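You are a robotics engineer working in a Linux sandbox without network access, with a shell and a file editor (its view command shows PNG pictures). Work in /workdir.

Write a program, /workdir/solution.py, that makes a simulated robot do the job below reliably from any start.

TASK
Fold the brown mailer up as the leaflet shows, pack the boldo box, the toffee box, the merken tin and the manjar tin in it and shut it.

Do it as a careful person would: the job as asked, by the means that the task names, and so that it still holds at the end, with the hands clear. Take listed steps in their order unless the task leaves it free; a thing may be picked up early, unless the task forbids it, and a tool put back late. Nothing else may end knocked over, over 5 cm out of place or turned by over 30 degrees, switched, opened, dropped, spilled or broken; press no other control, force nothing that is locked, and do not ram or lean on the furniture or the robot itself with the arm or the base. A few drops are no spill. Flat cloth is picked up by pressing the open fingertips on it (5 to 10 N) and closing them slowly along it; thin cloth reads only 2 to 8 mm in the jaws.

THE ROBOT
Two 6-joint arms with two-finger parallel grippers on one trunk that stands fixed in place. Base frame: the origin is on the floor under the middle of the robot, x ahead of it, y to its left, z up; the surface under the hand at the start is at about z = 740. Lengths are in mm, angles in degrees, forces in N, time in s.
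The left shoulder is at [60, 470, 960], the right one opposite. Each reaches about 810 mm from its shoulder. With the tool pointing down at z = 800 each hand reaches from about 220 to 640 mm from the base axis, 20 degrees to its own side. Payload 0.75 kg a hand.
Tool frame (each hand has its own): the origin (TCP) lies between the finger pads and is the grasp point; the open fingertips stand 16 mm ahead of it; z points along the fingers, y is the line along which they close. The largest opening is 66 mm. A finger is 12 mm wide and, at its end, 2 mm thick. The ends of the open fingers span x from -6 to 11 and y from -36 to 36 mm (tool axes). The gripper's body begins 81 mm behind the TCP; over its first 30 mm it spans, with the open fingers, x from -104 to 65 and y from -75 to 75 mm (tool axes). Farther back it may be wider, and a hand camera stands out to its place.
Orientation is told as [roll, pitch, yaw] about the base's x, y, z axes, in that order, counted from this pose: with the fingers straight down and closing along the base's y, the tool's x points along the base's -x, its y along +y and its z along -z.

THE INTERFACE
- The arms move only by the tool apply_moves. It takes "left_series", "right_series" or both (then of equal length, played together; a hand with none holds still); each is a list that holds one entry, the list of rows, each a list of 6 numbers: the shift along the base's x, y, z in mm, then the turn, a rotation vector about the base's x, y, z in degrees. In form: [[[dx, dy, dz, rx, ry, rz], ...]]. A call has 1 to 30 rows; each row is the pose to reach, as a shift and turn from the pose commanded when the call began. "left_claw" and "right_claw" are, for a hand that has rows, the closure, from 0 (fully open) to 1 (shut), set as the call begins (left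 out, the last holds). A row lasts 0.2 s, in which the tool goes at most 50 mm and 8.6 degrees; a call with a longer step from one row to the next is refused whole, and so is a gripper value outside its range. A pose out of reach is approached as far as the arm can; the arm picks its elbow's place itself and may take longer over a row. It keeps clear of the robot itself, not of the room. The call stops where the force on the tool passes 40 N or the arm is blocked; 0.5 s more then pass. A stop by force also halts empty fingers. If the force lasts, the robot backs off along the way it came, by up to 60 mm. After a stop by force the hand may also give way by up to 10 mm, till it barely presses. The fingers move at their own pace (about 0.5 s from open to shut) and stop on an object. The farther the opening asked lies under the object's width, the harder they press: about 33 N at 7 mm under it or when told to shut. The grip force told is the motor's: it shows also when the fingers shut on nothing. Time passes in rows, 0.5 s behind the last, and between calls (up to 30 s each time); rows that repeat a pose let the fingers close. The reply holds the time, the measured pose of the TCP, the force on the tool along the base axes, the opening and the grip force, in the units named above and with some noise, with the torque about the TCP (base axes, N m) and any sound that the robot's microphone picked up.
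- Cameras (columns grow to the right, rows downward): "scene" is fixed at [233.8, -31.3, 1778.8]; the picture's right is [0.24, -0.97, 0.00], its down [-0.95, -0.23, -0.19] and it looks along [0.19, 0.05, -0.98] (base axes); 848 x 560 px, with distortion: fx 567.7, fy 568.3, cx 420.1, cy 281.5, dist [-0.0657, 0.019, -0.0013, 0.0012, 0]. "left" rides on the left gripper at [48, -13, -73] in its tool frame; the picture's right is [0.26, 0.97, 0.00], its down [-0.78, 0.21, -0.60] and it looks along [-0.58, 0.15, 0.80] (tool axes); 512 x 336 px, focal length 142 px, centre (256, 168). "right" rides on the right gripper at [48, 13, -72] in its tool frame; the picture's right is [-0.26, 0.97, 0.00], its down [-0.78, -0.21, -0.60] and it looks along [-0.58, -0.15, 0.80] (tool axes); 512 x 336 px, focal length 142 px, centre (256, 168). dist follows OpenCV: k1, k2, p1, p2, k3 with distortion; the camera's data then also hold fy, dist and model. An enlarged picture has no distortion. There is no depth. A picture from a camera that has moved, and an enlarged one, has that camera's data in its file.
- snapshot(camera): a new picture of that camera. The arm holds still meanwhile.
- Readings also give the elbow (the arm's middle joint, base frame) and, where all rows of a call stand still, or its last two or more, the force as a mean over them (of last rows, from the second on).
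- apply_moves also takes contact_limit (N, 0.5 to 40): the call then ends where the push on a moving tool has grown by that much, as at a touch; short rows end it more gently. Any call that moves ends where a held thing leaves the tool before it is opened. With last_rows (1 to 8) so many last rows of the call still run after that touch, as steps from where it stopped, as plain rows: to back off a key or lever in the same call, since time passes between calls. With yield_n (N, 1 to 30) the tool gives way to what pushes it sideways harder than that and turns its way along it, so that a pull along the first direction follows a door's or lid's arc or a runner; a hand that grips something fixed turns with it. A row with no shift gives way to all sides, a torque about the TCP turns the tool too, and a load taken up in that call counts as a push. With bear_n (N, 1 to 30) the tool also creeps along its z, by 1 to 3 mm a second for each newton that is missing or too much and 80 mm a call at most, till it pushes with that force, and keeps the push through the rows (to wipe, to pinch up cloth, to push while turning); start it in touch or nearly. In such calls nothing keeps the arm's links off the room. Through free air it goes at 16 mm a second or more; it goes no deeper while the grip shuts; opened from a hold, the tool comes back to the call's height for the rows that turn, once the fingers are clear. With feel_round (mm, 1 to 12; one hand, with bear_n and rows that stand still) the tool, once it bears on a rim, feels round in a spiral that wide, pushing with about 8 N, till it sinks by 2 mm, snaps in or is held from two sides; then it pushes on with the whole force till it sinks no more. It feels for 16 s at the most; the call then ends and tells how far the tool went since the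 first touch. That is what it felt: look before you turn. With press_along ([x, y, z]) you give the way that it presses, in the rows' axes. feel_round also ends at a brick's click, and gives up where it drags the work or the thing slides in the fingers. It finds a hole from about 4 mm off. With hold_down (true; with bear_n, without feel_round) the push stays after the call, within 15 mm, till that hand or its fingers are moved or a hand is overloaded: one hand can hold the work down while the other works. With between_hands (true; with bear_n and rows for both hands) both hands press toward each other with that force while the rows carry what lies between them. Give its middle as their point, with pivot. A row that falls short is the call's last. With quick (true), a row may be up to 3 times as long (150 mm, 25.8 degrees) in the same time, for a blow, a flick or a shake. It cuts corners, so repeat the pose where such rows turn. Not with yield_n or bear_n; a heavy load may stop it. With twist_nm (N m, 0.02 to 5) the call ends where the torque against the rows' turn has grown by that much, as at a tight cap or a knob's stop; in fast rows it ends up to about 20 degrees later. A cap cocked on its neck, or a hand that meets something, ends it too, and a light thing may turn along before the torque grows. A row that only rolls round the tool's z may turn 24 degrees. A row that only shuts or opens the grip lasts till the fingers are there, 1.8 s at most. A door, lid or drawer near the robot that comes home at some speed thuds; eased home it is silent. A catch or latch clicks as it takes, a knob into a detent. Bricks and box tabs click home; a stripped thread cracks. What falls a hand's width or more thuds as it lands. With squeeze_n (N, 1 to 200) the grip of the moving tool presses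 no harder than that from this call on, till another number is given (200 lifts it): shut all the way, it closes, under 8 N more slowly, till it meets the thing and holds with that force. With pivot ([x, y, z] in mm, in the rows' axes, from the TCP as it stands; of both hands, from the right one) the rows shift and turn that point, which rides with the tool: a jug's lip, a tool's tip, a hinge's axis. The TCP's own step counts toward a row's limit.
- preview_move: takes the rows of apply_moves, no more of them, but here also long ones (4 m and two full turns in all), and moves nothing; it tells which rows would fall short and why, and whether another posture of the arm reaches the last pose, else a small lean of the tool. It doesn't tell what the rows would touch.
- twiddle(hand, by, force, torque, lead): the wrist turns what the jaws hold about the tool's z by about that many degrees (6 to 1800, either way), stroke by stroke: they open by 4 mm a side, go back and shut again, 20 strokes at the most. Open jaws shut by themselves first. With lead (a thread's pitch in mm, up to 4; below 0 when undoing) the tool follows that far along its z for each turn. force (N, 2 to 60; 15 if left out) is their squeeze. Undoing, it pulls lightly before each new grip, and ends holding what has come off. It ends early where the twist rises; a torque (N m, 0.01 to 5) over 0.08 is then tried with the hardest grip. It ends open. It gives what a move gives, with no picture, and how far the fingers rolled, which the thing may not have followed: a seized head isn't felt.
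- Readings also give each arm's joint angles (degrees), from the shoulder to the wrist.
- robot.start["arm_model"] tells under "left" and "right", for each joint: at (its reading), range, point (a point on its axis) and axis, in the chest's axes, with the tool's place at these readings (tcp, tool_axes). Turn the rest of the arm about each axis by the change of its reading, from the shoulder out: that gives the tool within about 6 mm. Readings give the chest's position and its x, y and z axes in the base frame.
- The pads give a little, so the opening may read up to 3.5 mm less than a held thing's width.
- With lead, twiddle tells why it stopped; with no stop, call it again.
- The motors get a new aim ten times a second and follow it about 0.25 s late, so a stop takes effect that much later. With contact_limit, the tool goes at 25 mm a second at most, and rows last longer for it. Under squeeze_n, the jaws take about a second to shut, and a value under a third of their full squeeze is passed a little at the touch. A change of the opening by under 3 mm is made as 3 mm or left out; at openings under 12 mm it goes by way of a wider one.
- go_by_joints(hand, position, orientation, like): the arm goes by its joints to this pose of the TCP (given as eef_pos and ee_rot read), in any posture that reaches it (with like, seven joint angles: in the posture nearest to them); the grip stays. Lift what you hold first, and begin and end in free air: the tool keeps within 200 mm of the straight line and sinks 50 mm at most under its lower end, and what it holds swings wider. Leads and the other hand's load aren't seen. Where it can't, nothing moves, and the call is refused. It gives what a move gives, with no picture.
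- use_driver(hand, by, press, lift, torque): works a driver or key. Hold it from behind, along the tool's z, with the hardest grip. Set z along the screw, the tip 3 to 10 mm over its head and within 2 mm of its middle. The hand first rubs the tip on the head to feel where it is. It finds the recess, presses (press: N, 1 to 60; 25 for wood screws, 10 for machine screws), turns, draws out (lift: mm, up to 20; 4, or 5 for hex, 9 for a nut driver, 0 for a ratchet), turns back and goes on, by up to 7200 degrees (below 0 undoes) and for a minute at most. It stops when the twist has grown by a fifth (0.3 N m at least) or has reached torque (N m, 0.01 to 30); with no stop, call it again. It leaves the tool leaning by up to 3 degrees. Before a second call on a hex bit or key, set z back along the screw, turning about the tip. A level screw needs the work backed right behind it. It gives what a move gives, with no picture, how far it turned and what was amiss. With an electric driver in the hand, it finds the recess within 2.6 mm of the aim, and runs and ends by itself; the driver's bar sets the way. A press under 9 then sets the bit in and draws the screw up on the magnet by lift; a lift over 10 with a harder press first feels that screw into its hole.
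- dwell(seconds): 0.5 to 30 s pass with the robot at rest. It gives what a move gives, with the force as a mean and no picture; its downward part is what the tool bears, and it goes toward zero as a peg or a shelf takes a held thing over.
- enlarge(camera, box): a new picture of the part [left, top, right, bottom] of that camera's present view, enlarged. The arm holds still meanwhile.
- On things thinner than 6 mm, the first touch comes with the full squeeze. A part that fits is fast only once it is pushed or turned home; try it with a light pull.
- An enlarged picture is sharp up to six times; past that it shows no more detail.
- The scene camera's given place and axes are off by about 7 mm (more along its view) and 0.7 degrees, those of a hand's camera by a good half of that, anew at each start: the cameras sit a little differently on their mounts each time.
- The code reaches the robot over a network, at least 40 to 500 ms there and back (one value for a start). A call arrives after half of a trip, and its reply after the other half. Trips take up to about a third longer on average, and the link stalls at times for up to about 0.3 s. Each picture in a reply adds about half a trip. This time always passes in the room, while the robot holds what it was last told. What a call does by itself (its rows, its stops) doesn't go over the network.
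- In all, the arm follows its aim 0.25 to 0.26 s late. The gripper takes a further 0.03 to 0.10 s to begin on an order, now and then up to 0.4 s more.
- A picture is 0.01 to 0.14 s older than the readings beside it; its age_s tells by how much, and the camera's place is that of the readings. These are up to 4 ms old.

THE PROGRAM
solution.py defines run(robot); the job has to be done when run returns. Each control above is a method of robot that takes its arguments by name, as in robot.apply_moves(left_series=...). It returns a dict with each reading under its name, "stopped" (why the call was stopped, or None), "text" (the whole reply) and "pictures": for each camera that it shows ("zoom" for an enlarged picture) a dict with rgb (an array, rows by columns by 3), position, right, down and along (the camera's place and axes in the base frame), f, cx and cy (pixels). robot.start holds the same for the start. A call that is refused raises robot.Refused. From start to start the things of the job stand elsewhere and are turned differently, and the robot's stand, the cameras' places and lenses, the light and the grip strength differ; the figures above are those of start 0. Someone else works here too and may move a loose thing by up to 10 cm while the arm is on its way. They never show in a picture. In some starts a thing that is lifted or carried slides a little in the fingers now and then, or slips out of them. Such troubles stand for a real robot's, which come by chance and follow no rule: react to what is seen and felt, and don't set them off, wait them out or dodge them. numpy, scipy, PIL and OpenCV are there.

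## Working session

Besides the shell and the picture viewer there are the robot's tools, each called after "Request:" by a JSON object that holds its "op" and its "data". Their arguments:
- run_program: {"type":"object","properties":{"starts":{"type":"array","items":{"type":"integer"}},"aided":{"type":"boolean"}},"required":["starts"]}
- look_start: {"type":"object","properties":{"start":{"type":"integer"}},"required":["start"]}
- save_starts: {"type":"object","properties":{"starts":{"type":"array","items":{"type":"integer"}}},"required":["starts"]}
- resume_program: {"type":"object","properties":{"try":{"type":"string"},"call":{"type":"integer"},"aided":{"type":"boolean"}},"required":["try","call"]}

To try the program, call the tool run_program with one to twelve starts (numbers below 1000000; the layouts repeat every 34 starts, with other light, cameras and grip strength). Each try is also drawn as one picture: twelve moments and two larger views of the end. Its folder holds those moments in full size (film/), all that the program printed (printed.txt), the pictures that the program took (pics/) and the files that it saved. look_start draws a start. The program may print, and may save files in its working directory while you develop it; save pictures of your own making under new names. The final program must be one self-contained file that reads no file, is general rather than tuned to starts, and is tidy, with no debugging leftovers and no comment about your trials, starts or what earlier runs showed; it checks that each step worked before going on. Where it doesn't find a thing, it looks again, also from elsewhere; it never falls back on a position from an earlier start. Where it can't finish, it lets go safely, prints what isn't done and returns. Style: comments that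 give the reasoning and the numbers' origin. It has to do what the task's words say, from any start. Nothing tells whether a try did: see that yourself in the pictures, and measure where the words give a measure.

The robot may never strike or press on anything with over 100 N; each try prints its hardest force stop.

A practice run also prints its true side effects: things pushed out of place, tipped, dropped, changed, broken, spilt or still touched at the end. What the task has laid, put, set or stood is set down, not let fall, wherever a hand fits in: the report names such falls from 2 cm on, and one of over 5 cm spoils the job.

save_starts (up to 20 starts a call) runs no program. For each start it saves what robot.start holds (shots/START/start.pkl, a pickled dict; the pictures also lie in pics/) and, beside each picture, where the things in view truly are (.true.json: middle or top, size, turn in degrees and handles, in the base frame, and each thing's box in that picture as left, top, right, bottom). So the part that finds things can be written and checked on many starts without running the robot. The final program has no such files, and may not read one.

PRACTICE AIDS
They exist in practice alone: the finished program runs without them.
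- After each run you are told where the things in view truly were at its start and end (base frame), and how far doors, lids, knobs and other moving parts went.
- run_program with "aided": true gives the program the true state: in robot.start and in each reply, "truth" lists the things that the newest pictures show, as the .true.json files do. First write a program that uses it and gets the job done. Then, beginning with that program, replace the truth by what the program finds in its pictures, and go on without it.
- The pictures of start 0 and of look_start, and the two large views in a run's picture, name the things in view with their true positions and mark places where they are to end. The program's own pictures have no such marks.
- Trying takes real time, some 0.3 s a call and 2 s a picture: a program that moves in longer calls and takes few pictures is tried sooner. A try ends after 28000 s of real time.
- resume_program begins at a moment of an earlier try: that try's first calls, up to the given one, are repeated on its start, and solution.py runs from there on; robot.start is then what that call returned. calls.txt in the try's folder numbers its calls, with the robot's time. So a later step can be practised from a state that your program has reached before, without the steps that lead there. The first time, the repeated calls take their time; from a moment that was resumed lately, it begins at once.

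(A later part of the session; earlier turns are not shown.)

```bash
cd /workdir; cat src/p5_job.py
```

```text
# ---------------------------------------------------------------- the job

# Where the floor's middle has to lie (x, y, turn, tolerance) for the arms to reach the work without
# meeting the robot's base: for the back wall, the front wall, the ears and side walls, and the lid.
FOR_BACK, FOR_FRONT, FOR_SIDES, FOR_LID = (308, 30, -2, 13), (385, 15, -9, 13), (388, 0, 0, 10), (407, 0, 0, 8)
# The goods wait within these bounds of x and of y to their side; the hands never come low there.
WAITING = (450, 570), (365, 485)
# The goods' places (u, v) in the box, and how far the hand leans toward the robot to clear the lid there.
PACKING = {'toffee box': (-10, 3, 8), 'boldo box': (3, 49, 12), 'manjar tin': (24, -45, 25), 'merken tin': (-26, -47, 0)}
WALL = {1: 'back', -1: 'front'}
SET_TIME = 29       # a crease keeps 0.6 of its widest fold when held this long, and 0.5 if let go at once


def finger(point, R, width, toward):
    """The tip that puts the end of one finger, the one on the side toward, at the point."""
    return point - R[:, 1] * np.sign(R[:, 1] @ toward) * width / 2


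def ray(out, angle):
    """The direction that rises by the angle from the level direction out."""
    return np.cos(np.radians(angle)) * out + np.sin(np.radians(angle)) * Z


def corner(R, direction):
    """How far the shut fingertips' corner (14 by 4 mm) stands out from their middle in that direction."""
    return 7 * abs(direction @ R[:, 0]) + 2 * abs(direction @ R[:, 1])


def side_tool(m, s, tilt, lead):
    """Jaws that close across the side wall, camera to the back; the hand leans out by tilt and to the front by lead."""
    return rot(m.along(1, 0), -s * tilt) @ rot(m.along(0, 1), -lead) @ tool(m.yaw, 0, 180)


def ramp(x, points, values):
    return float(np.interp(x, points, values))


class Job:
    """In the methods, s is the side (1 left, -1 right) and e the end (1 back, -1 front)."""

    def __init__(self, robot):
        self.rig = Rig(robot)
        self.eyes = Eyes(self.rig)
        self.mailer = None
        self.goods, self.packed = {}, []
        self.tabs = {1: 0, -1: 0}       # of each side wall, how many have clicked
        self.working = 'left'

    def go(self, hand, way, speed=100, jaws=None, **options):
        self.working = hand
        self.rig.move({hand: way}, speed, jaws, **options)

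    # ------------------------------------------------------------ looking

    def look(self, folds=None, busy=None):
        """Measure the mailer, with the hands that aren't busy parked and pointing at it. folds are
        the changes that are expected."""
        hands = [hand for hand in HANDS if hand != busy]
        for hand in hands:
            arm = self.rig.arm[hand]
            wrist = arm.true(arm.parked)[0] - DOWN @ arm.wrist
            x, y, z = self.mailer.at(15, 0, 50) - wrist
            R = tool(np.degrees(np.arctan2(y, x)), np.degrees(np.arctan2(np.hypot(x, y), -z)), -90 * SIDE[hand])
            self.rig.park(hand)
            self.rig.swing(hand, arm.posture(wrist + R @ arm.wrist, R, False))
        self.mailer = self.eyes.measure([*hands, 'scene'], self.mailer, folds or {})

    def locate_blank(self):
        """Find the blank with the scene camera, with the arms out to the sides or else raised."""
        for x, y, z in ((250, 560, 1000), (400, 640, 900), (300, 330, 1150)):
            for hand, s in SIDE.items():
                self.rig.swing(hand, self.rig.arm[hand].posture(vec(x, s * y, z), DOWN, False))
            view = self.eyes.view('scene')
            self.mailer = find_blank(view)
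            if self.mailer:
                self.eyes.card['scene'] = view.card
                return view
        raise Failed('the flat mailer is not to be seen')

    def calibrate(self, thorough):
        """Calibrate the arms on the blank, in postures like those of the work."""
        # Heading, tilt and spin of the left hand, its wrist's way, the point (u, v) it aims at, and from how far.
        rough = [(-90, 0, -90, 0, 110, 110, 190), (-60, 25, -90, 0, 60, 60, 180), (-100, 35, 0, 0, 90, 100, 170),
                 (-20, 15, 0, 0, 150, 130, 150), (-90, 15, 90, 0, 100, 140, 140)]
        fine = [(-88, 45, -90, 0, 50, -20, 280), (-90, 15, 180, 0, 40, 130, 140), (-90, 0, 90, 0, 70, 100, 130),
                (-115, 48, 90, 0, 130, 90, 150), (-70, 50, 90, 0, 60, 70, 150), (-105, 60, 0, 0, 170, 30, 220),
                (-90, 22, 0, 0, 110, 20, 200), (-90, 5, -90, 0, 170, 190, 150),
                (-90, 10, 90, 1, 70, 170, 120), (-95, 50, 90, 1, 70, 90, 160), (-120, 35, 180, 1, 60, 110, 150)]
        m = self.mailer
        for hand, s in SIDE.items():
            poses = []
            for heading, tilt, spin, flipped, u, v, far in fine if thorough else rough:
                R = tool(s * heading, tilt, s * spin)
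                poses.append((m.at(u, s * v) - far * R[:, 2], R, bool(flipped)))
            self.eyes.calibrate(hand, m, poses)
        # Reach and the base's place go by the arms' readings, so the frame is shifted to agree with those.
        middle = {arm: arm.posture(vec(350, 100 * SIDE[hand], 780), DOWN, False) for hand, arm in self.rig.arm.items()}
        shift = np.mean([arm.true(q)[0] - arm.chain(q)[0] for arm, q in middle.items()], 0)[:2]
        for arm in self.rig.arm.values():
            arm.correct(arm.fix - np.r_[np.zeros(17), shift, np.zeros(4)])
        self.mailer = Mailer(m.origin - (*shift, 0), m.yaw)
        self.eyes.scene = (self.eyes.scene[0] - (*shift, 0), self.eyes.scene[1])
        self.eyes.place_scene(self.mailer)

    def until(self, what, done, step, folds, place=None, tries=4):
        """Do a step, with the mailer at its place, till the cameras show it done; folds are the changes
        expected of it."""
        for _ in range(tries):
            if done():
                return
            if place:
                self.bring(place)
            try:
                step()
            except Failed as trouble:
                print(f'{what}: {trouble}; looking again')
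                self.let_go()
            self.look(folds)
        if not done():
            raise Failed(f'{what} did not work in {tries} tries')

    def fold(self, name, least, step, folds, place):
        self.until(f'folding the {name}', lambda: self.mailer.folds[name] > least, step, folds, place)

    def let_go(self):
        """Take the push off both hands, open them a little and draw them back, the holding one last."""
        for hand in sorted(HANDS, key=lambda hand: hand != self.working):
            arm = self.rig.arm[hand]
            if np.abs(arm.aim_q - arm.parked)[:3].max() > 8:
                self.go(hand, [(arm.tip, arm.R)], jaws=arm.width + 16, hold=3)
                self.go(hand, [(arm.tip - 40 * arm.R[:, 2] + 50 * Z, None)], 80)
                self.rig.park(hand)

    # ------------------------------------------------------------ the goods

    def search(self, name):
        """Look for a good with the scene camera, then with the hands' cameras from above."""
        found = self.eyes.good('scene', name)
        first = 1 if 'box' in name else -1
        for s, x, y in [(s, x, y) for s in (first, -first) for x, y in ((450, 300), (560, 330), (330, 300), (450, 130), (420, 450))]:
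            if found:
                break
            R = tool(0, ramp(x, (400, 560), (0, 25)))
            self.rig.approach(HAND[s], [(vec(x, s * y, TABLE) - 250 * R[:, 2], R)], OPEN)
            found = self.eyes.good(HAND[s], name)
            self.rig.park(HAND[s])
        if not found:
            raise Failed(f'the {name} is not to be seen')
        self.goods[name] = found

    def grasp(self, good, hand, leads, yaw):
        """A pose in reach that takes the good by its width, 14 mm under its top, and the hand's heading.
        Of those that lean least, the one is taken that needs the least turn to the heading yaw (the left
        hand's; the right one's is its mirror image)."""
        arm, yaw = self.rig.arm[hand], SIDE[hand] * yaw
        tip = good.centre + (good.height / 2 - 14) * Z
        headings = yaw + np.arange(-180, 180, 20) if good.round else good.yaw + vec(0, 180)
        for roll, lead in [(roll, lead) for roll in (0, 10, -10, 18, -18) for lead in leads]:
            for heading in sorted(headings, key=lambda a: abs((a - yaw + 180) % 360 - 180)):
                R = side_tool(Mailer(tip, heading), 1, roll, lead)
                if all(arm.posture(tip + back, R, False) is not None for back in (12 * R[:, 2], 90 * Z)):
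                    return tip, R, heading
        raise Failed(f'the {good.name} lies out of reach')

    def pick(self, name, leads, yaw):
        """Take a good, after a last look from above it. Returns the hand and its heading."""
        for _ in range(6):
            good = self.goods[name]
            hand = HAND[1 if good.centre[1] > 0 else -1]
            arm = self.rig.arm[hand]
            tip, R, _ = self.grasp(good, hand, leads, yaw)
            self.rig.approach(hand, [(tip + 90 * Z, R), (tip + 70 * Z, R)], OPEN)
            seen = self.eyes.good(hand, name)
            if not seen:
                self.rig.park(hand)
                self.search(name)
                continue
            self.goods[name] = seen
            tip, Q, heading = self.grasp(seen, hand, leads, yaw)
            if np.linalg.norm(seen.centre - good.centre) > 25 or np.linalg.norm(rvec(Q @ R.T)) > 30:
                continue
            self.go(hand, [(tip + 32 * Z, Q)], 120, free=True)
            self.go(hand, [(tip, Q)], 80)
            if np.linalg.norm(arm.tip - tip) < 7:
                self.go(hand, [(tip, Q)], jaws=0, hold=5)
                if abs(arm.width - seen.width + 1.5) < 4:
                    return hand, heading
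            self.go(hand, [(arm.tip, None)], jaws=OPEN, hold=3)
            self.go(hand, [(tip + 70 * Z, None)])
        raise Failed(f'the {name} could not be taken')

    def carry(self, hand, name, way, speed=150, **options):
        """Move a held good; False, with the hand open and raised, if it has slipped out."""
        arm = self.rig.arm[hand]
        try:
            self.go(hand, way, speed, carrying=True, **options)
            if arm.width > self.goods[name].width - 8:
                return True
        except Failed as trouble:
            print(f'{name}: {trouble}')
        self.go(hand, [(arm.tip, arm.R)], jaws=OPEN, hold=3)
        self.go(hand, [(arm.tip + 60 * Z, None)])
        return False

    def set_down(self, hand, name, tip, R):
        """Lower the good till it stands, open just enough to free it, and rise."""
        arm = self.rig.arm[hand]
        if not self.carry(hand, name, [(tip, R), (tip, R, -3 * Z)], 60):
            return False
        self.go(hand, [(arm.tip, None)], jaws=self.goods[name].width + 5, hold=4)
        self.go(hand, [(tip + 75 * Z, R)], 120)
        return True

    def put_aside(self, name):
        """Set a good on the nearest waiting place that leaves room for the fingers (100 mm to the next
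        good). It is carried just over the others' tops."""
        for _ in range(4):
            x, y, _ = self.goods[name].centre
            if WAITING[0][0] - 5 < x < WAITING[0][1] + 5 and WAITING[1][0] - 5 < abs(y) < WAITING[1][1] + 5:
                return
            hand, _ = self.pick(name, (0, 12, -12, 24, -24, 34, -34), 180)
            s, good, (tip, R) = SIDE[hand], self.goods[name], self.rig.arm[hand].aim
            others = [other.centre[:2] for other in self.goods.values() if other is not good]
            spots = [vec(x, s * y, tip[2]) for x in np.linspace(*WAITING[0], 5) for y in np.linspace(*WAITING[1], 5)]
            goal = max((p for p in spots if self.rig.arm[hand].posture(p + 75 * Z, R, False) is not None), default=spots[0],
                       key=lambda p: min(100, *np.linalg.norm(others - p[:2], axis=1)) - 0.01 * np.linalg.norm(p[:2] - (470, s * 380)))
            if self.carry(hand, name, [(tip + 38 * Z, R), (goal + 38 * Z, R)]) and self.set_down(hand, name, goal, R):
                self.goods[name] = Good(name, (*goal[:2], good.centre[2]), good.yaw, good.order)
                return
            self.rig.park(hand)
            self.search(name)
        raise Failed(f'the {name} could not be put aside')

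    def make_room(self):
        for name in GOODS:
            if name not in self.goods:
                self.search(name)
        for name in GOODS:
            self.put_aside(name)
            self.rig.park(HAND[1 if self.goods[name].centre[1] > 0 else -1])

    def pack(self, name):
        """The wrist can roll only one way round to the box, so the turn is made in two halves."""
        u, v, lead = PACKING[name]
        m = self.mailer
        hand, heading = self.pick(name, (lead,), 30 if self.goods[name].round else 90)
        s, (tip, R) = SIDE[hand], self.rig.arm[hand].aim
        half = rot(Z, (m.yaw - s * ((s * heading + 60) % 360 - 60)) / 2)
        goal, Q = m.at(u, v, CARD + tip[2] - TABLE), half @ half @ R
        beside = m.at(-15, s * 185, tip[2] - TABLE + 38)
        way = [(tip + 38 * Z, R), ((tip + 38 * Z + beside) / 2, half @ R), (beside, Q), (beside + 33 * Z, Q), (goal + 68 * Z, Q), (goal + 36 * Z, Q)]
        if self.carry(hand, name, way, free=True):
            self.rig.settle(hand)
            if self.set_down(hand, name, goal, Q):
                self.packed.append(name)
        self.go(hand, [(beside + 60 * Z, Q)], 150)

    # ------------------------------------------------------------ holding and moving the mailer

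    def pin(self, s, u, v, force, tilt=20):
        """Press the floor onto the table with the shut fingertips."""
        m, hand = self.mailer, HAND[s]
        R = tool(m.yaw - 90 * s, tilt, 180)
        self.rig.approach(hand, [(m.at(u, s * (v + 30), 110), R), (m.at(u, s * v, 15), R)], 0)
        self.go(hand, [(m.at(u, s * v, CARD + corner(R, Z)), R), (None, None, -force * Z)], 60)

    def unpin(self, s):
        tip, R = self.rig.arm[HAND[s]].aim
        self.go(HAND[s], [(tip, R), (tip - 120 * R[:, 2], R)], 120)

    def hold_wall(self, s):
        """Take a finished side wall and press the box onto the table by it."""
        m, hand = self.mailer, HAND[s]
        tip, R = m.at(-20, s * 100, 35), side_tool(m, s, 0, 0)
        self.rig.approach(hand, [(tip + 90 * Z, R), (tip + 40 * Z, R)], 30)
        self.go(hand, [(tip, R)], 80, free=True)
        self.go(hand, [(tip, R)], jaws=0, hold=4)
        self.go(hand, [(tip, R, -14 * Z)])

    def release(self, hand, jaws, way):
        """Take the push off, open, and leave along shifts from where the hand is."""
        arm = self.rig.arm[hand]
        self.go(hand, [(None, None)])
        self.go(hand, [(arm.tip, None)], jaws=jaws, hold=3)
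        self.go(hand, [(arm.tip + shift, None) for shift in way])

    def drag(self, goal):
        """Slide the flat card under both hands' fingertips. They press where the hands, 150 mm wide,
        stay clear of the robot's base, which ends at x = 170."""
< truncated lines 292-461 >
...back=0, returning=False):
            k = m.but({wing: angle})
            outside = -k.frame(wing)[0][:, 2]
            R = tool(m.yaw - s * (90 + ramp(angle, (0, 140), (22, -15))), 62)
            return k.on(wing, 178, s * (WING + 37), -CARD / 2) + outside * (corner(R, outside) + off) - back * R[:, 2], R

        self.hold_tuck(-s)
        self.sweep(HAND[s], pose, m.folds[wing])
        back, out = -self.rig.arm[HAND[-s]].R[:, 2], m.along(0, -s)
        self.release(HAND[-s], 36, [15 * back + 50 * out, 20 * back + 130 * out])

    # ------------------------------------------------------------ side walls

    def crease_top(self, s):
        """Bend the inner wall over to 150 degrees while the outer wall lies flat. Once the wall is up,
        no finger could start these creases."""
        m, hand, out = self.mailer, HAND[s], self.mailer.along(0, s)
        crease, length = m.at(-15, s * TOP, CARD / 2), INNER_END - TOP

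        def pose(angle, back=0):
            under = max(angle, 69)
            tip = crease + length * ray(out, angle) - ramp(angle, (70, 150), (21, 10)) * ray(out, under) - 3 * ray(out, under + 90)
            return tip + back * out, side_tool(m, s, ramp(angle, (70, 150), (44, 25)), 0)

        self.pin(-s, -22, 38, 14, 22)
        way = [(pose(24, 45)[0] + 25 * Z, pose(24)[1]), pose(24, 20)]
        if m.folds[f'{hand} top'] + m.folds[f'{hand} inner'] < 20:
            self.lift_edge(hand, side_tool(m, s, 12, -4), True, crease, out, length, 65, (8, 3))
        else:
            self.rig.approach(hand, [(way[0][0] + 70 * Z, way[0][1])], 0, True)
        self.go(hand, way, 80, 0, free=True)
        self.go(hand, [pose(angle) for angle in np.linspace(24, 150, 19)], 50)
        self.rig.wait(10)
        self.go(hand, [pose(angle) for angle in np.linspace(150, 75, 7)] + [pose(75, 25), (pose(75, 45)[0] + 50 * Z, None)], 80)
        self.unpin(-s)

    def crease_outer(self, s):
        """Take the standing inner wall by its faces and lift the outer wall by it, to leave that sloping.
        At a lean of 27 degrees the hand comes near the other one."""
        m, hand, out = self.mailer, HAND[s], self.mailer.along(0, s)
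        outer, top, inner = (f'{hand} {name}' for name in ('outer', 'top', 'inner'))
        start, bent = m.folds[outer], m.folds[top] + m.folds[inner]

        def pose(angle, force=0, back=0):
            tilt = max(-27, 90 - angle - bent)
            k, R = m.but({outer: angle, top: 90 - tilt - angle, inner: 0}), side_tool(m, s, tilt, 0)
            return k.on(inner, -15, s * (TOP + 32)) - back * R[:, 2], R, force * ray(out, angle + 90)

        self.pin(-s, -22, 38, 14, 22)
        self.rig.approach(hand, [pose(start, 0, 100), pose(start, 0, 45)], 40)
        self.go(hand, [pose(start)], 80, free=True)
        self.go(hand, [pose(start)], jaws=0, hold=4)
        self.go(hand, [pose(angle, 5) for angle in np.linspace(start, 52, 9)], 40)
        self.rig.wait(20)
        self.go(hand, [pose(angle) for angle in np.linspace(52, 31, 4)], 40)
        self.release(hand, 30, [-50 * pose(31)[1][:, 2], 90 * Z])
        self.unpin(-s)

    def stands(self, s):
        """A side wall stays upright only on its tabs."""
        return self.mailer.folds[f'{HAND[s]} outer'] > 82

    def right_walls(self, s):
        """Press on both ears of one side: that holds the box and draws the front and back walls upright."""
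        m, hand = self.mailer, HAND[s]
        R = tool(m.yaw - 90 * s, 46)

        def pose(share, up=0, force=0):
            k = m.but({wall: m.folds[wall] + share * (95 - m.folds[wall]) for wall in WALL.values()})
            a, b = (k.on(f'{hand} {wall} ear', e * 107, s * (EAR + 34)) for e, wall in WALL.items())
            tip = (a + b) / 2 + up * Z + 6 * R[:, 2] + 9.3 * R[:, 0] * np.sign(R[2, 0])
            return (tip, R, -force * Z), np.linalg.norm(a - b) - 2

        self.rig.approach(hand, [pose(0, 70)[0], pose(0, 12)[0]], pose(0)[1])
        self.go(hand, [pose(0)[0], pose(0, 0, 14)[0]], 40)
        for share in (1 / 3, 2 / 3, 1):
            way, jaws = pose(share, 0, 14)
            self.go(hand, [way], 40, jaws, hold=3)

    def insist(self, hand, way, along, within, **options):
        """Follow a way, then push harder along one direction, 16 N at most, till the tip is at its end."""
        arm = self.rig.arm[hand]
        self.go(hand, way, 40, **options)
        for _ in range(3):
            miss = along * (along @ (arm.aim[0] - arm.tip))
            if np.linalg.norm(miss) > within:
                push = arm.push + miss       # the arm gives by about 1 mm per N
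                self.go(hand, [(None, None, push * min(1, 16 / np.linalg.norm(push)))], 40)

    def latch(self, s):
        """One finger stands the outer wall up, the other rolls the inner wall down over the ears; the
        jaws shut on both and push till the two tabs have clicked."""
        m, hand, out, outer = self.mailer, HAND[s], self.mailer.along(0, s), f'{HAND[s]} outer'
        arm, start, clicks = self.rig.arm[hand], m.folds[outer], self.rig.clicks

        def pad(point, tilt, width, push=0 * Z):
            R = side_tool(m, s, tilt, -16)
            return finger(point, R, width, out), R, push

        def arc(angle, depth=16, off=0):
            point = m.but({outer: angle}).on(outer, -35, s * (TOP - depth), -CARD / 2 - off)
            return pad(point, ramp(angle, (45, 88), (52, 35)), 44, -ramp(angle, (start, 85), (0, 3)) * out)

        def down(depth):
            return m.at(-35, s * (OUTER + CARD / 2 + ramp(depth, (20, 40), (1, 0))), CARD / 2 + TOP - OUTER - depth)

        # Upright, the wrist comes near its stop.
        lean = next((tilt for tilt in (-1, 1, 3, 5) if arm.posture(*pad(down(46), tilt, 24)[:2], True) is not None), 7)
        (self.hold_wall if self.stands(-s) else self.right_walls)(-s)
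        if self.stands(s):
            self.rig.approach(hand, [pad(down(-70), 12, 34), pad(down(-15), 8, 34)], 34, True)
        else:
            self.tabs[s] = 0
            tip, R, _ = arc(start, 0, 8)
            self.rig.approach(hand, [(tip + 50 * out + 70 * Z, R), (tip + 42 * out + 8 * Z, R), (tip + 20 * out + 5 * Z, R)], 44, True)
            self.go(hand, [arc(start, 0, 6), arc(start, 17, 4)], 40)
            self.insist(hand, [arc(angle) for angle in np.linspace(start, 89, 8)], out, 1.5)
            self.insist(hand, [pad(down(20), lean + 9, 44, out * (out @ arm.push))], out, 0.8)
            self.go(hand, [pad(down(34), lean + 4, 40)], 40, 40, hold=2)
        self.insist(hand, [pad(down(46), lean, 34)], Z, 2, jaws=34, hold=2)
        self.go(hand, [pad(down(46), lean, 24)], 40, 24, hold=3)
        self.go(hand, [pad(down(46), lean, 9)], 40, 0, hold=16)
        for force in (12, 18, 24, 28):
            if self.tabs[s] + self.rig.clicks - clicks < 2:
                self.go(hand, [(None, None, -force * Z)], 40, hold=10)
        self.tabs[s] += self.rig.clicks - clicks
        self.go(hand, [(arm.tip, arm.R)], 40, arm.width + 16, hold=3)
        self.go(hand, [(arm.tip + 60 * Z, side_tool(m, s, lean + 3, -16)), (arm.tip + m.along(-20, 20 * s, 100), side_tool(m, s, 15, -16))], 60)
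        if self.stands(-s):
            self.release(HAND[-s], 30, [100 * Z])
        else:
            other = self.rig.arm[HAND[-s]]
            self.go(HAND[-s], [(other.tip, other.R), (other.tip - 25 * out + 12 * Z, None), (other.tip - 90 * out + 60 * Z, None)], 60)

    # ------------------------------------------------------------ the lid

    def on_tuck(self, s, folds, back=0):
        """The pose in which the hand of side s has the tuck by its faces, near the crease."""
        k = self.mailer.but(folds)
        R = rot(k.along(0, -1), k.folds['back'] + k.folds['lid'] + k.folds['tuck'] - 90) @ tool(k.yaw - 90 * s, 17)
        return k.on('tuck', TUCK + 14, s * 35) - back * R[:, 2], R

    def hold_tuck(self, s):
        hand, out, (tip, R) = HAND[s], self.mailer.along(0, s), self.on_tuck(s, {})
        self.rig.approach(hand, [(tip - 20 * R[:, 2] + 130 * out, R), (tip - 12 * R[:, 2] + 75 * out, R)], 36)
        self.go(hand, [(tip, R)], 80, free=True)
        self.rig.settle(hand)
        self.go(hand, [(tip, R)], jaws=0, hold=4)
        self.go(hand, [(tip, R, -8 * Z)])

    def bend_tuck(self):
        """Crease the tuck, then bring the lid forward by it, so that it is left leaning over the box."""
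        def pose(lid, tuck, force):
            return *self.on_tuck(1, {'lid': lid, 'tuck': tuck}), -force * Z

        m = self.mailer
        self.hold_tuck(1)
        self.go('left', [pose(m.folds['lid'], tuck, 8) for tuck in np.linspace(m.folds['tuck'], 105, 13)], 60)
        self.rig.wait(10)
        self.go('left', [pose(lid, 105 - lid * 54 / 42, 10) for lid in np.linspace(m.folds['lid'], 42, 10)], 50)
        self.rig.wait(10)
        self.go('left', [pose(lid, 51, 5) for lid in np.linspace(42, 25, 4)], 50)
        back = -55 * self.rig.arm['left'].R[:, 2]
        self.release('left', 36, [back, back + m.along(0, 130)])

    def shut(self):
        """The right hand straddles the lid's front crease: one finger bends the tuck in while the other
        brings the lid down. The left hand stops the box from behind."""
        m, backward = self.mailer, self.mailer.along(1, 0)
        lid0, tuck0 = m.folds['lid'], m.folds['tuck']

        def axes(pitch):
            return rot(m.along(0, -1), pitch) @ tool(m.yaw + 90, 22)

        def straddle(lid, tuck, pitch=None, off=0):
            k = m.but({'lid': lid, 'tuck': tuck})
            outside, upside = (-k.frame(name)[0][:, 2] for name in ('tuck', 'lid'))
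            point = k.on('tuck', TUCK + 30, 8, -CARD / 2) + off * outside
            if pitch is None:       # so that the rear finger lies on the lid
                pitch = lid - 90 + np.degrees(np.arcsin((k.on('lid', TUCK, 8, -CARD / 2 - 2.5) - point) @ upside / 52))
            R = axes(pitch)
            # The creases resist with 5 N mm per degree till they yield, the tuck's at 230 N mm.
            on_tuck = min(5 * (tuck - tuck0), 230) / 30
            on_lid = max(0, min(5.5 * (lid - lid0), 2.7 * lid) - on_tuck * (30 + (TUCK - LID) * np.cos(np.radians(tuck)))) / 58
            return finger(point + 7 * abs(outside @ R[:, 0]) * outside, R, 52, -backward), R, -on_tuck * outside - on_lid * upside

        def press(lid, force, reach, pitch, up=0):
            R = axes(pitch)
            return finger(m.but({'lid': lid}).on('lid', LID + reach, 8, -CARD / 2) + (2.5 + up) * Z, R, OPEN, backward), R, -force * Z

        tip, R, _ = straddle(lid0, tuck0, 0, 10)
        self.rig.approach('right', [(tip + m.along(-20, -70, 25), R), (tip, R)], 52)
        self.rig.settle('right')
        self.go('right', [straddle(lid0 + share * (46 - lid0), tuck0 + 15 * share, 0) for share in np.linspace(0, 1, 5)], 40)
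        stop, Q = m.at(FRONT + 12.4, 30, 48), rot(m.along(0, 1), 13) @ tool(m.yaw - 90, 35, -90)
        away = stop + m.along(20, 100, 110)
        self.rig.approach('left', [(away, Q), (stop + 12 * backward, Q)], 0)
        self.rig.settle('left')
        self.go('left', [(stop, Q)], 30)
        for steps in (((46, tuck0 + 22, -4), (46, 90, -8)), ((47, 100), (50, 114)), ((56, 114), (61, 114)), ((69, 107),)):
            way = [straddle(*step) for step in steps]
            self.rig.move({'right': way, 'left': [(stop, Q, -max(0, push @ backward - 1.5) * backward) for _, _, push in way]}, 30)
        self.rig.move({'right': [press(73, 4, 58, 8)], 'left': [(stop, Q)]}, 30, OPEN)
        self.go('left', [(stop + 8 * backward, None), (away, None)])
        self.rig.park('left')
        self.go('right', [press(82, 5, 62, 0), press(90, 8, 66, -8), press(90, 15, 66, -8)], 30)
        self.rig.wait(30)
        self.go('right', [press(90, 0, 66, -8), press(90, 0, 66, -8, 80), (press(90, 0, 66, -8, 110)[0] + m.along(0, -120), None)], 60)

    # ------------------------------------------------------------ all of it

    def prepare(self):
        view = self.locate_blank()
        for name in GOODS:
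            found, miss = find_good(view, name, view.card)
            if miss < 3.5:
                self.goods[name] = found
        self.calibrate(False)
        self.make_room()
        self.look()
        self.bring(FOR_BACK)
        self.calibrate(True)
        self.look()

    def end_wall(self, e):
        place, ear = FOR_BACK if e > 0 else FOR_FRONT, f'left {WALL[e]} ear'
        self.fold(ear, 12, lambda: self.lift_ear(e), {ear: 22}, place)
        self.fold(WALL[e], 62, lambda: self.raise_wall(e), {WALL[e]: 77, ear: 20}, place)

    def ears(self, s):
        names = [f'{HAND[s]} {wall} ear' for wall in WALL.values()]
        self.until(f'folding the {HAND[s]} ears', lambda: min(self.mailer.folds[name] for name in names) > 68,
                   lambda: self.push_ears(s), dict.fromkeys(names, 83) | dict.fromkeys(WALL.values(), 74), FOR_SIDES)

    def side_wall(self, s):
        outer, top, inner = (f'{HAND[s]} {name}' for name in ('outer', 'top', 'inner'))
        self.until(f'folding the {inner} wall', lambda: self.mailer.folds[top] + self.mailer.folds[inner] > 70,
                   lambda: self.crease_top(s), {top: 80, inner: 3}, FOR_SIDES)
        self.fold(outer, 20, lambda: self.crease_outer(s), {outer: 30, top: 75}, FOR_SIDES)
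        upright = {outer: 90, top: 81, inner: 98} | {f'{HAND[s]} {wall} ear': 89 for wall in WALL.values()} | dict.fromkeys(WALL.values(), 88)
        self.until(f'latching the {HAND[s]} wall', lambda: self.stands(s) and self.tabs[s] > 1, lambda: self.latch(s), upright, FOR_SIDES)

    def steps(self):
        yield 'making room', self.prepare
        for e, wall in WALL.items():
            yield f'the {wall} wall', lambda: self.end_wall(e)
        for s, hand in HAND.items():
            yield f'the {hand} ears', lambda: self.ears(s)
        for s, hand in HAND.items():
            yield f'the {hand} wall', lambda: self.side_wall(s)
        for name in PACKING:
            yield f'packing the {name}', lambda: self.until(f'packing the {name}', lambda: name in self.packed, lambda: self.pack(name), {}, FOR_LID)
        for s, hand in HAND.items():
            yield f'the {hand} wing', lambda: self.fold(f'{hand} wing', 70, lambda: self.push_wing(s), {f'{hand} wing': 88}, FOR_LID)
        yield 'the tuck', lambda: self.fold('tuck', 40, self.bend_tuck, {'tuck': 55, 'lid': 23}, FOR_LID)
        yield 'shutting the lid', lambda: self.fold('lid', 86, self.shut, {'lid': 91, 'tuck': 90}, FOR_LID)


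def run(robot):
    job = Job(robot)
    for what, step in job.steps():
        try:
            step()
        except (Failed, robot.Refused) as trouble:
            print(f'Not done: {what}, and all after it ({trouble}).')
            try:
                job.let_go()
            except (Failed, robot.Refused):
                print('The hands could not be drawn back.')
            return
    print('The mailer is folded, packed and shut.')
```

```bash
cd /workdir; sed -n 288,465p src/p5_job.py
```

```text
    def drag(self, goal):
        """Slide the flat card under both hands' fingertips. They press where the hands, 150 mm wide,
        stay clear of the robot's base, which ends at x = 170."""
        m, spots = self.mailer, {}
        for hand, s in SIDE.items():
            spots[hand] = next(((u, s * v) for u, v in ((0, 178), (30, 178), (85, 128)) if min(m.at(u, s * v)[0], goal.at(u, s * v)[0]) > 282), (165, s * 80))

        def way(hand, share, z, force=0):
            k = Mailer(m.origin + share * (goal.origin - m.origin), m.yaw + share * (goal.yaw - m.yaw))
            ahead = goal.at(*spots[hand]) - m.at(*spots[hand])
            pull = 0.35 * ahead / max(15, np.linalg.norm(ahead)) * (share > 0)     # the card's friction on the table
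            return k.at(*spots[hand], z), tool(-95 * SIDE[hand], 13, 180), force * (pull - Z)

        for hand, s in SIDE.items():
            tip, R, _ = way(hand, 0, 15)
            self.rig.approach(hand, [(tip + m.along(0, 40 * s, 120), R), (tip + 50 * Z, R), (tip, R)], 0)
        self.rig.move({h: [way(h, 0, CARD + 2), way(h, 0, CARD + 2, 14)] for h in HANDS}, 50)
        self.rig.move({h: [way(h, share, CARD + 2, 14) for share in np.linspace(0.1, 1, 5)] for h in HANDS}, 50)
        for _ in range(3):
            miss = {h: (way(h, 1, 0)[0] - arm.tip) * (1, 1, 0) for h, arm in self.rig.arm.items()}
            if max(np.linalg.norm(d) for d in miss.values()) < 3:
                break
            self.rig.move({h: [(arm.aim[0] + 0.8 * miss[h], None, arm.push)] for h, arm in self.rig.arm.items()}, 30)
        self.rig.move({h: [(arm.tip, None), (arm.tip + goal.along(0, 30 * SIDE[h], 90), None)] for h, arm in self.rig.arm.items()}, 80)

    def shift(self, goal):
        """Slide the box by its front wall."""
        m, hand = self.mailer, 'right'

        def pose(k, back=0):
            R = rot(k.along(0, 1), m.folds['front'] - 90) @ rot(k.along(1, 0), 8) @ tool(k.yaw, 0, -90)
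            return k.on('front', -FRONT - 30, -60) - back * R[:, 2], R

        self.rig.approach(hand, [pose(m, 90), pose(m, 40)], 24)
        self.go(hand, [pose(m)], 80, free=True)
        self.go(hand, [pose(m)], jaws=0, hold=4)
        self.go(hand, [pose(goal)], 40, free=True)
        self.rig.settle(hand)
        self.release(hand, 24, [-90 * pose(goal)[1][:, 2]])

    def bring(self, place):
        """Bring the mailer to a place; a degree counts as 3 mm. If it resists, twice the tolerance will do."""
        def miss():
            return np.abs(vec(1, 1, 3) * (vec(*self.mailer.origin[:2], self.mailer.yaw) - place[:3])).max() / place[3]

        def slide():
            goal = Mailer((*place[:2], TABLE), place[2], self.mailer.folds)
            (self.shift if goal.folds['front'] > 55 else self.drag)(goal)
            self.mailer = goal

        try:
            self.until('moving the mailer', lambda: miss() < 1, slide, {})
        except Failed:
            if miss() > 2:
                raise

    # ------------------------------------------------------------ front and back wall

    def lift_edge(self, hand, R, flipped, crease, out, length, top, forces):
        """Crease a flat flap: one finger's pad pushes on its edge toward the crease and follows its arc."""
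        def pad(angle, force=0, off=0):
            point = crease + (length + off) * ray(out, angle) - CARD / 2 * ray(out, angle + 90)
            return finger(point, R, OPEN, out), R, -force * ray(out, angle)

        beside, edge = pad(0, 0, 3)[0], pad(0)[0]
        self.rig.approach(hand, [(beside + 90 * Z, R), (beside + 40 * Z, R)], OPEN, flipped)
        self.go(hand, [(beside + 10 * Z, R)], free=True)
        self.go(hand, [(beside, R), (beside, R, -5 * Z), (edge, R, -6 * Z - 5 * out)], 40, hold=2)
        # The pad sticks on the table; it slides on to the edge only while the push on the table fades.
        self.go(hand, [(edge, R, -down * Z - forces[0] * out) for down in (6, 5, 4, 3, 2, 1)], 40, hold=1)
        self.go(hand, [pad(a, ramp(a, (25, top), forces)) for a in np.r_[0, 1, 2, 3.5, np.linspace(5, top, 13)]], 40, hold=3)
        self.go(hand, [pad(0.75 * top, 0.6 * forces[1]), pad(0.5 * top, 0, 3), pad(0.38 * top, 0, 13)], 50)

    def lift_ear(self, e):
        """Give the left ear of a flat wall a slope, so that the jaws can take it."""
        m = self.mailer
        self.pin(-1, 70 if e > 0 else -50, 60, 14)
        self.lift_edge('left', tool(m.yaw - 90, 8, -90), False, m.at(80 * e, EAR, CARD / 2), m.along(0, 1), 51.2, 53, (7, 7))
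        self.go('left', [(self.rig.arm['left'].aim[0] + 70 * Z, None)])
        self.unpin(-1)

    def tilt_wall(self, e):
        """Take the sloping ear by its two edges and roll the wall up by it, as far as the table lets the
        hand lean. The other hand then pins the floor, which the lid's weight would tip up."""
        m, arm, out, ear = self.mailer, self.rig.arm['left'], self.mailer.along(e, 0), f'left {WALL[e]} ear'
        lean, spin, v, top = (-5, 90, 124, 58) if e > 0 else (25, -90, 120, 54)
        R, crease, start = rot(m.along(1, 0), -lean) @ tool(m.yaw, 0, spin), m.at(e * FRONT, v, CARD / 2), m.folds[WALL[e]]
        near, far = ((m.on(ear, e * u, v) - crease) @ out for u in (59.5, 111))

        def pose(roll, force=0, back=0):
            turn = rot(cross(out, Z), roll)
            return crease + turn @ ((near + far) / 2 * out + (CARD / 2 + 7 * abs(R[2, 0])) * Z - back * R[:, 2]), turn @ R, -force * Z

        self.rig.approach('left', [pose(0, 0, 90)], far - near + 14)
        self.go('left', [pose(0, 0, 10)], 80, free=True)
        self.go('left', [pose(0, 0, 1)], 40)
        self.go('left', [pose(0, 0, 1)], 40, far - near - 14, hold=5, squeeze_n=20)
        if abs(arm.width - far + near) > 6:
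            raise Failed('the jaws missed the ear')
        self.go('left', [pose(roll, 10) for roll in np.r_[0:10:2.5, np.linspace(10, top, 5)]], 60)
        self.pin(-1, *((15, 85) if e > 0 else (-25, 70)), 10)
        self.rig.wait(15)
        rest = 0.55 * (start + top) - start + 8
        self.go('left', [pose(roll, 10) for roll in np.linspace(top, rest, 5)], 60)
        self.go('left', [pose(rest, 4)], 60, arm.width + 7, hold=3)
        self.go('left', [pose(rest, 0, 12)], 60)
        self.go('left', [pose(rest, 0, 70), (pose(rest, 0, 70)[0] + 30 * Z, R)])

    def raise_wall(self, e):
        """With the wall tilted, one finger gets under the ear. The jaws take its faces and bend the
        wall to 140 degrees, so that it springs back to about upright."""
        self.tilt_wall(e)
        self.look({WALL[e]: 25}, 'right')
        m, arm = self.mailer, self.rig.arm['left']
        if m.folds[WALL[e]] < 15:
            raise Failed('the wall stayed flat')
        lean, v = (33, 131) if e > 0 else (37, 128)
        R = rot(m.along(1, 0), -lean) @ tool(m.yaw, 0, 90 * e)

        def pose(angle, force=0, back=0):
            turn = rot(m.along(0, -e), angle - 90)
            return m.at(e * FRONT, v, CARD / 2) + turn @ (36 * Z - back * R[:, 2]), turn @ R, -force * Z

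        self.rig.approach('left', [pose(70, 0, 110), pose(55, 0, 70)], OPEN, e > 0)
        self.go('left', [pose(51, 0, 35)], 60, free=True)
        self.go('left', [pose(49, 0, 10), pose(47)], 40)
        self.go('left', [pose(49)], 25, 30, hold=4)
        self.go('left', [pose(51)], 25, 0, hold=6)
        self.go('left', [pose(57, 6)], 40)
        self.unpin(-1)
        self.rig.park('right')
        self.go('left', [pose(angle, 6) for angle in np.linspace(57, 141, 13)], 60)
        self.rig.wait(SET_TIME)
        self.go('left', [pose(angle, 6) for angle in np.linspace(141, 84, 8)] + [pose(84)], 60)
        self.go('left', [pose(82)], 60, 36, hold=3)
        self.go('left', [pose(82, 0, 50), (pose(82, 0, 110)[0] + m.along(0, 30), None)])

    # ------------------------------------------------------------ ears and wings

    def sweep(self, hand, pose, start):
        """Push a flap in to 145 degrees with the shut fingertips; pose(angle, off, back, returning)
        is theirs, off from the card and drawn back by so many mm."""
        self.rig.approach(hand, [pose(start, 10, 100), pose(start, 10, 45)], 0)
        self.go(hand, [pose(start, 8)], 60, free=True)
        self.go(hand, [pose(angle) for angle in np.linspace(start, 145, 13)], 50)
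        self.rig.wait(SET_TIME)
        self.go(hand, [pose(angle, 0, 0, True) for angle in np.linspace(145, 85, 6)] + [pose(75, 4, back, True) for back in (0, 100)], 120)

    def push_ear(self, s, e):
        """The push comes low on the ear, where it does not lay the wall over; the wall rights itself under it."""
        m, wall, ear = self.mailer, WALL[e], f'{HAND[s]} {WALL[e]} ear'
        start = m.folds[ear]

        def pose(angle, off=0, back=0, returning=False):
            k = m.but({ear: angle, wall: ramp(angle, (start, start + 25), (m.folds[wall], 88))})
            outside = -k.frame(ear)[0][:, 2]
            R = tool(m.yaw - s * (90 + e * ramp(angle, (0, 140), (15, -20) if e > 0 else (10, 0))), 48, 90 * s)
            height = 13 if returning else ramp(angle, (80, 135), (24, 16))
            return k.on(ear, e * (FRONT + height), s * (EAR + 37), -CARD / 2) + outside * (corner(R, outside) + off) - back * R[:, 2], R

        self.sweep(HAND[s], pose, start)

    def push_ears(self, s):
        self.pin(-s, -12, 10, 14, 25)
        for e in WALL:
            if self.mailer.folds[f'{HAND[s]} {WALL[e]} ear'] < 68:
                self.push_ear(s, e)
        self.unpin(-s)

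    def push_wing(self, s):
        m, wing = self.mailer, f'{HAND[s]} wing'

        def pose(angle, off=0, back=0, returning=False):
            k = m.but({wing: angle})
            outside = -k.frame(wing)[0][:, 2]
            R = tool(m.yaw - s * (90 + ramp(angle, (0, 140), (22, -15))), 62)
            return k.on(wing, 178, s * (WING + 37), -CARD / 2) + outside * (corner(R, outside) + off) - back * R[:, 2], R
```

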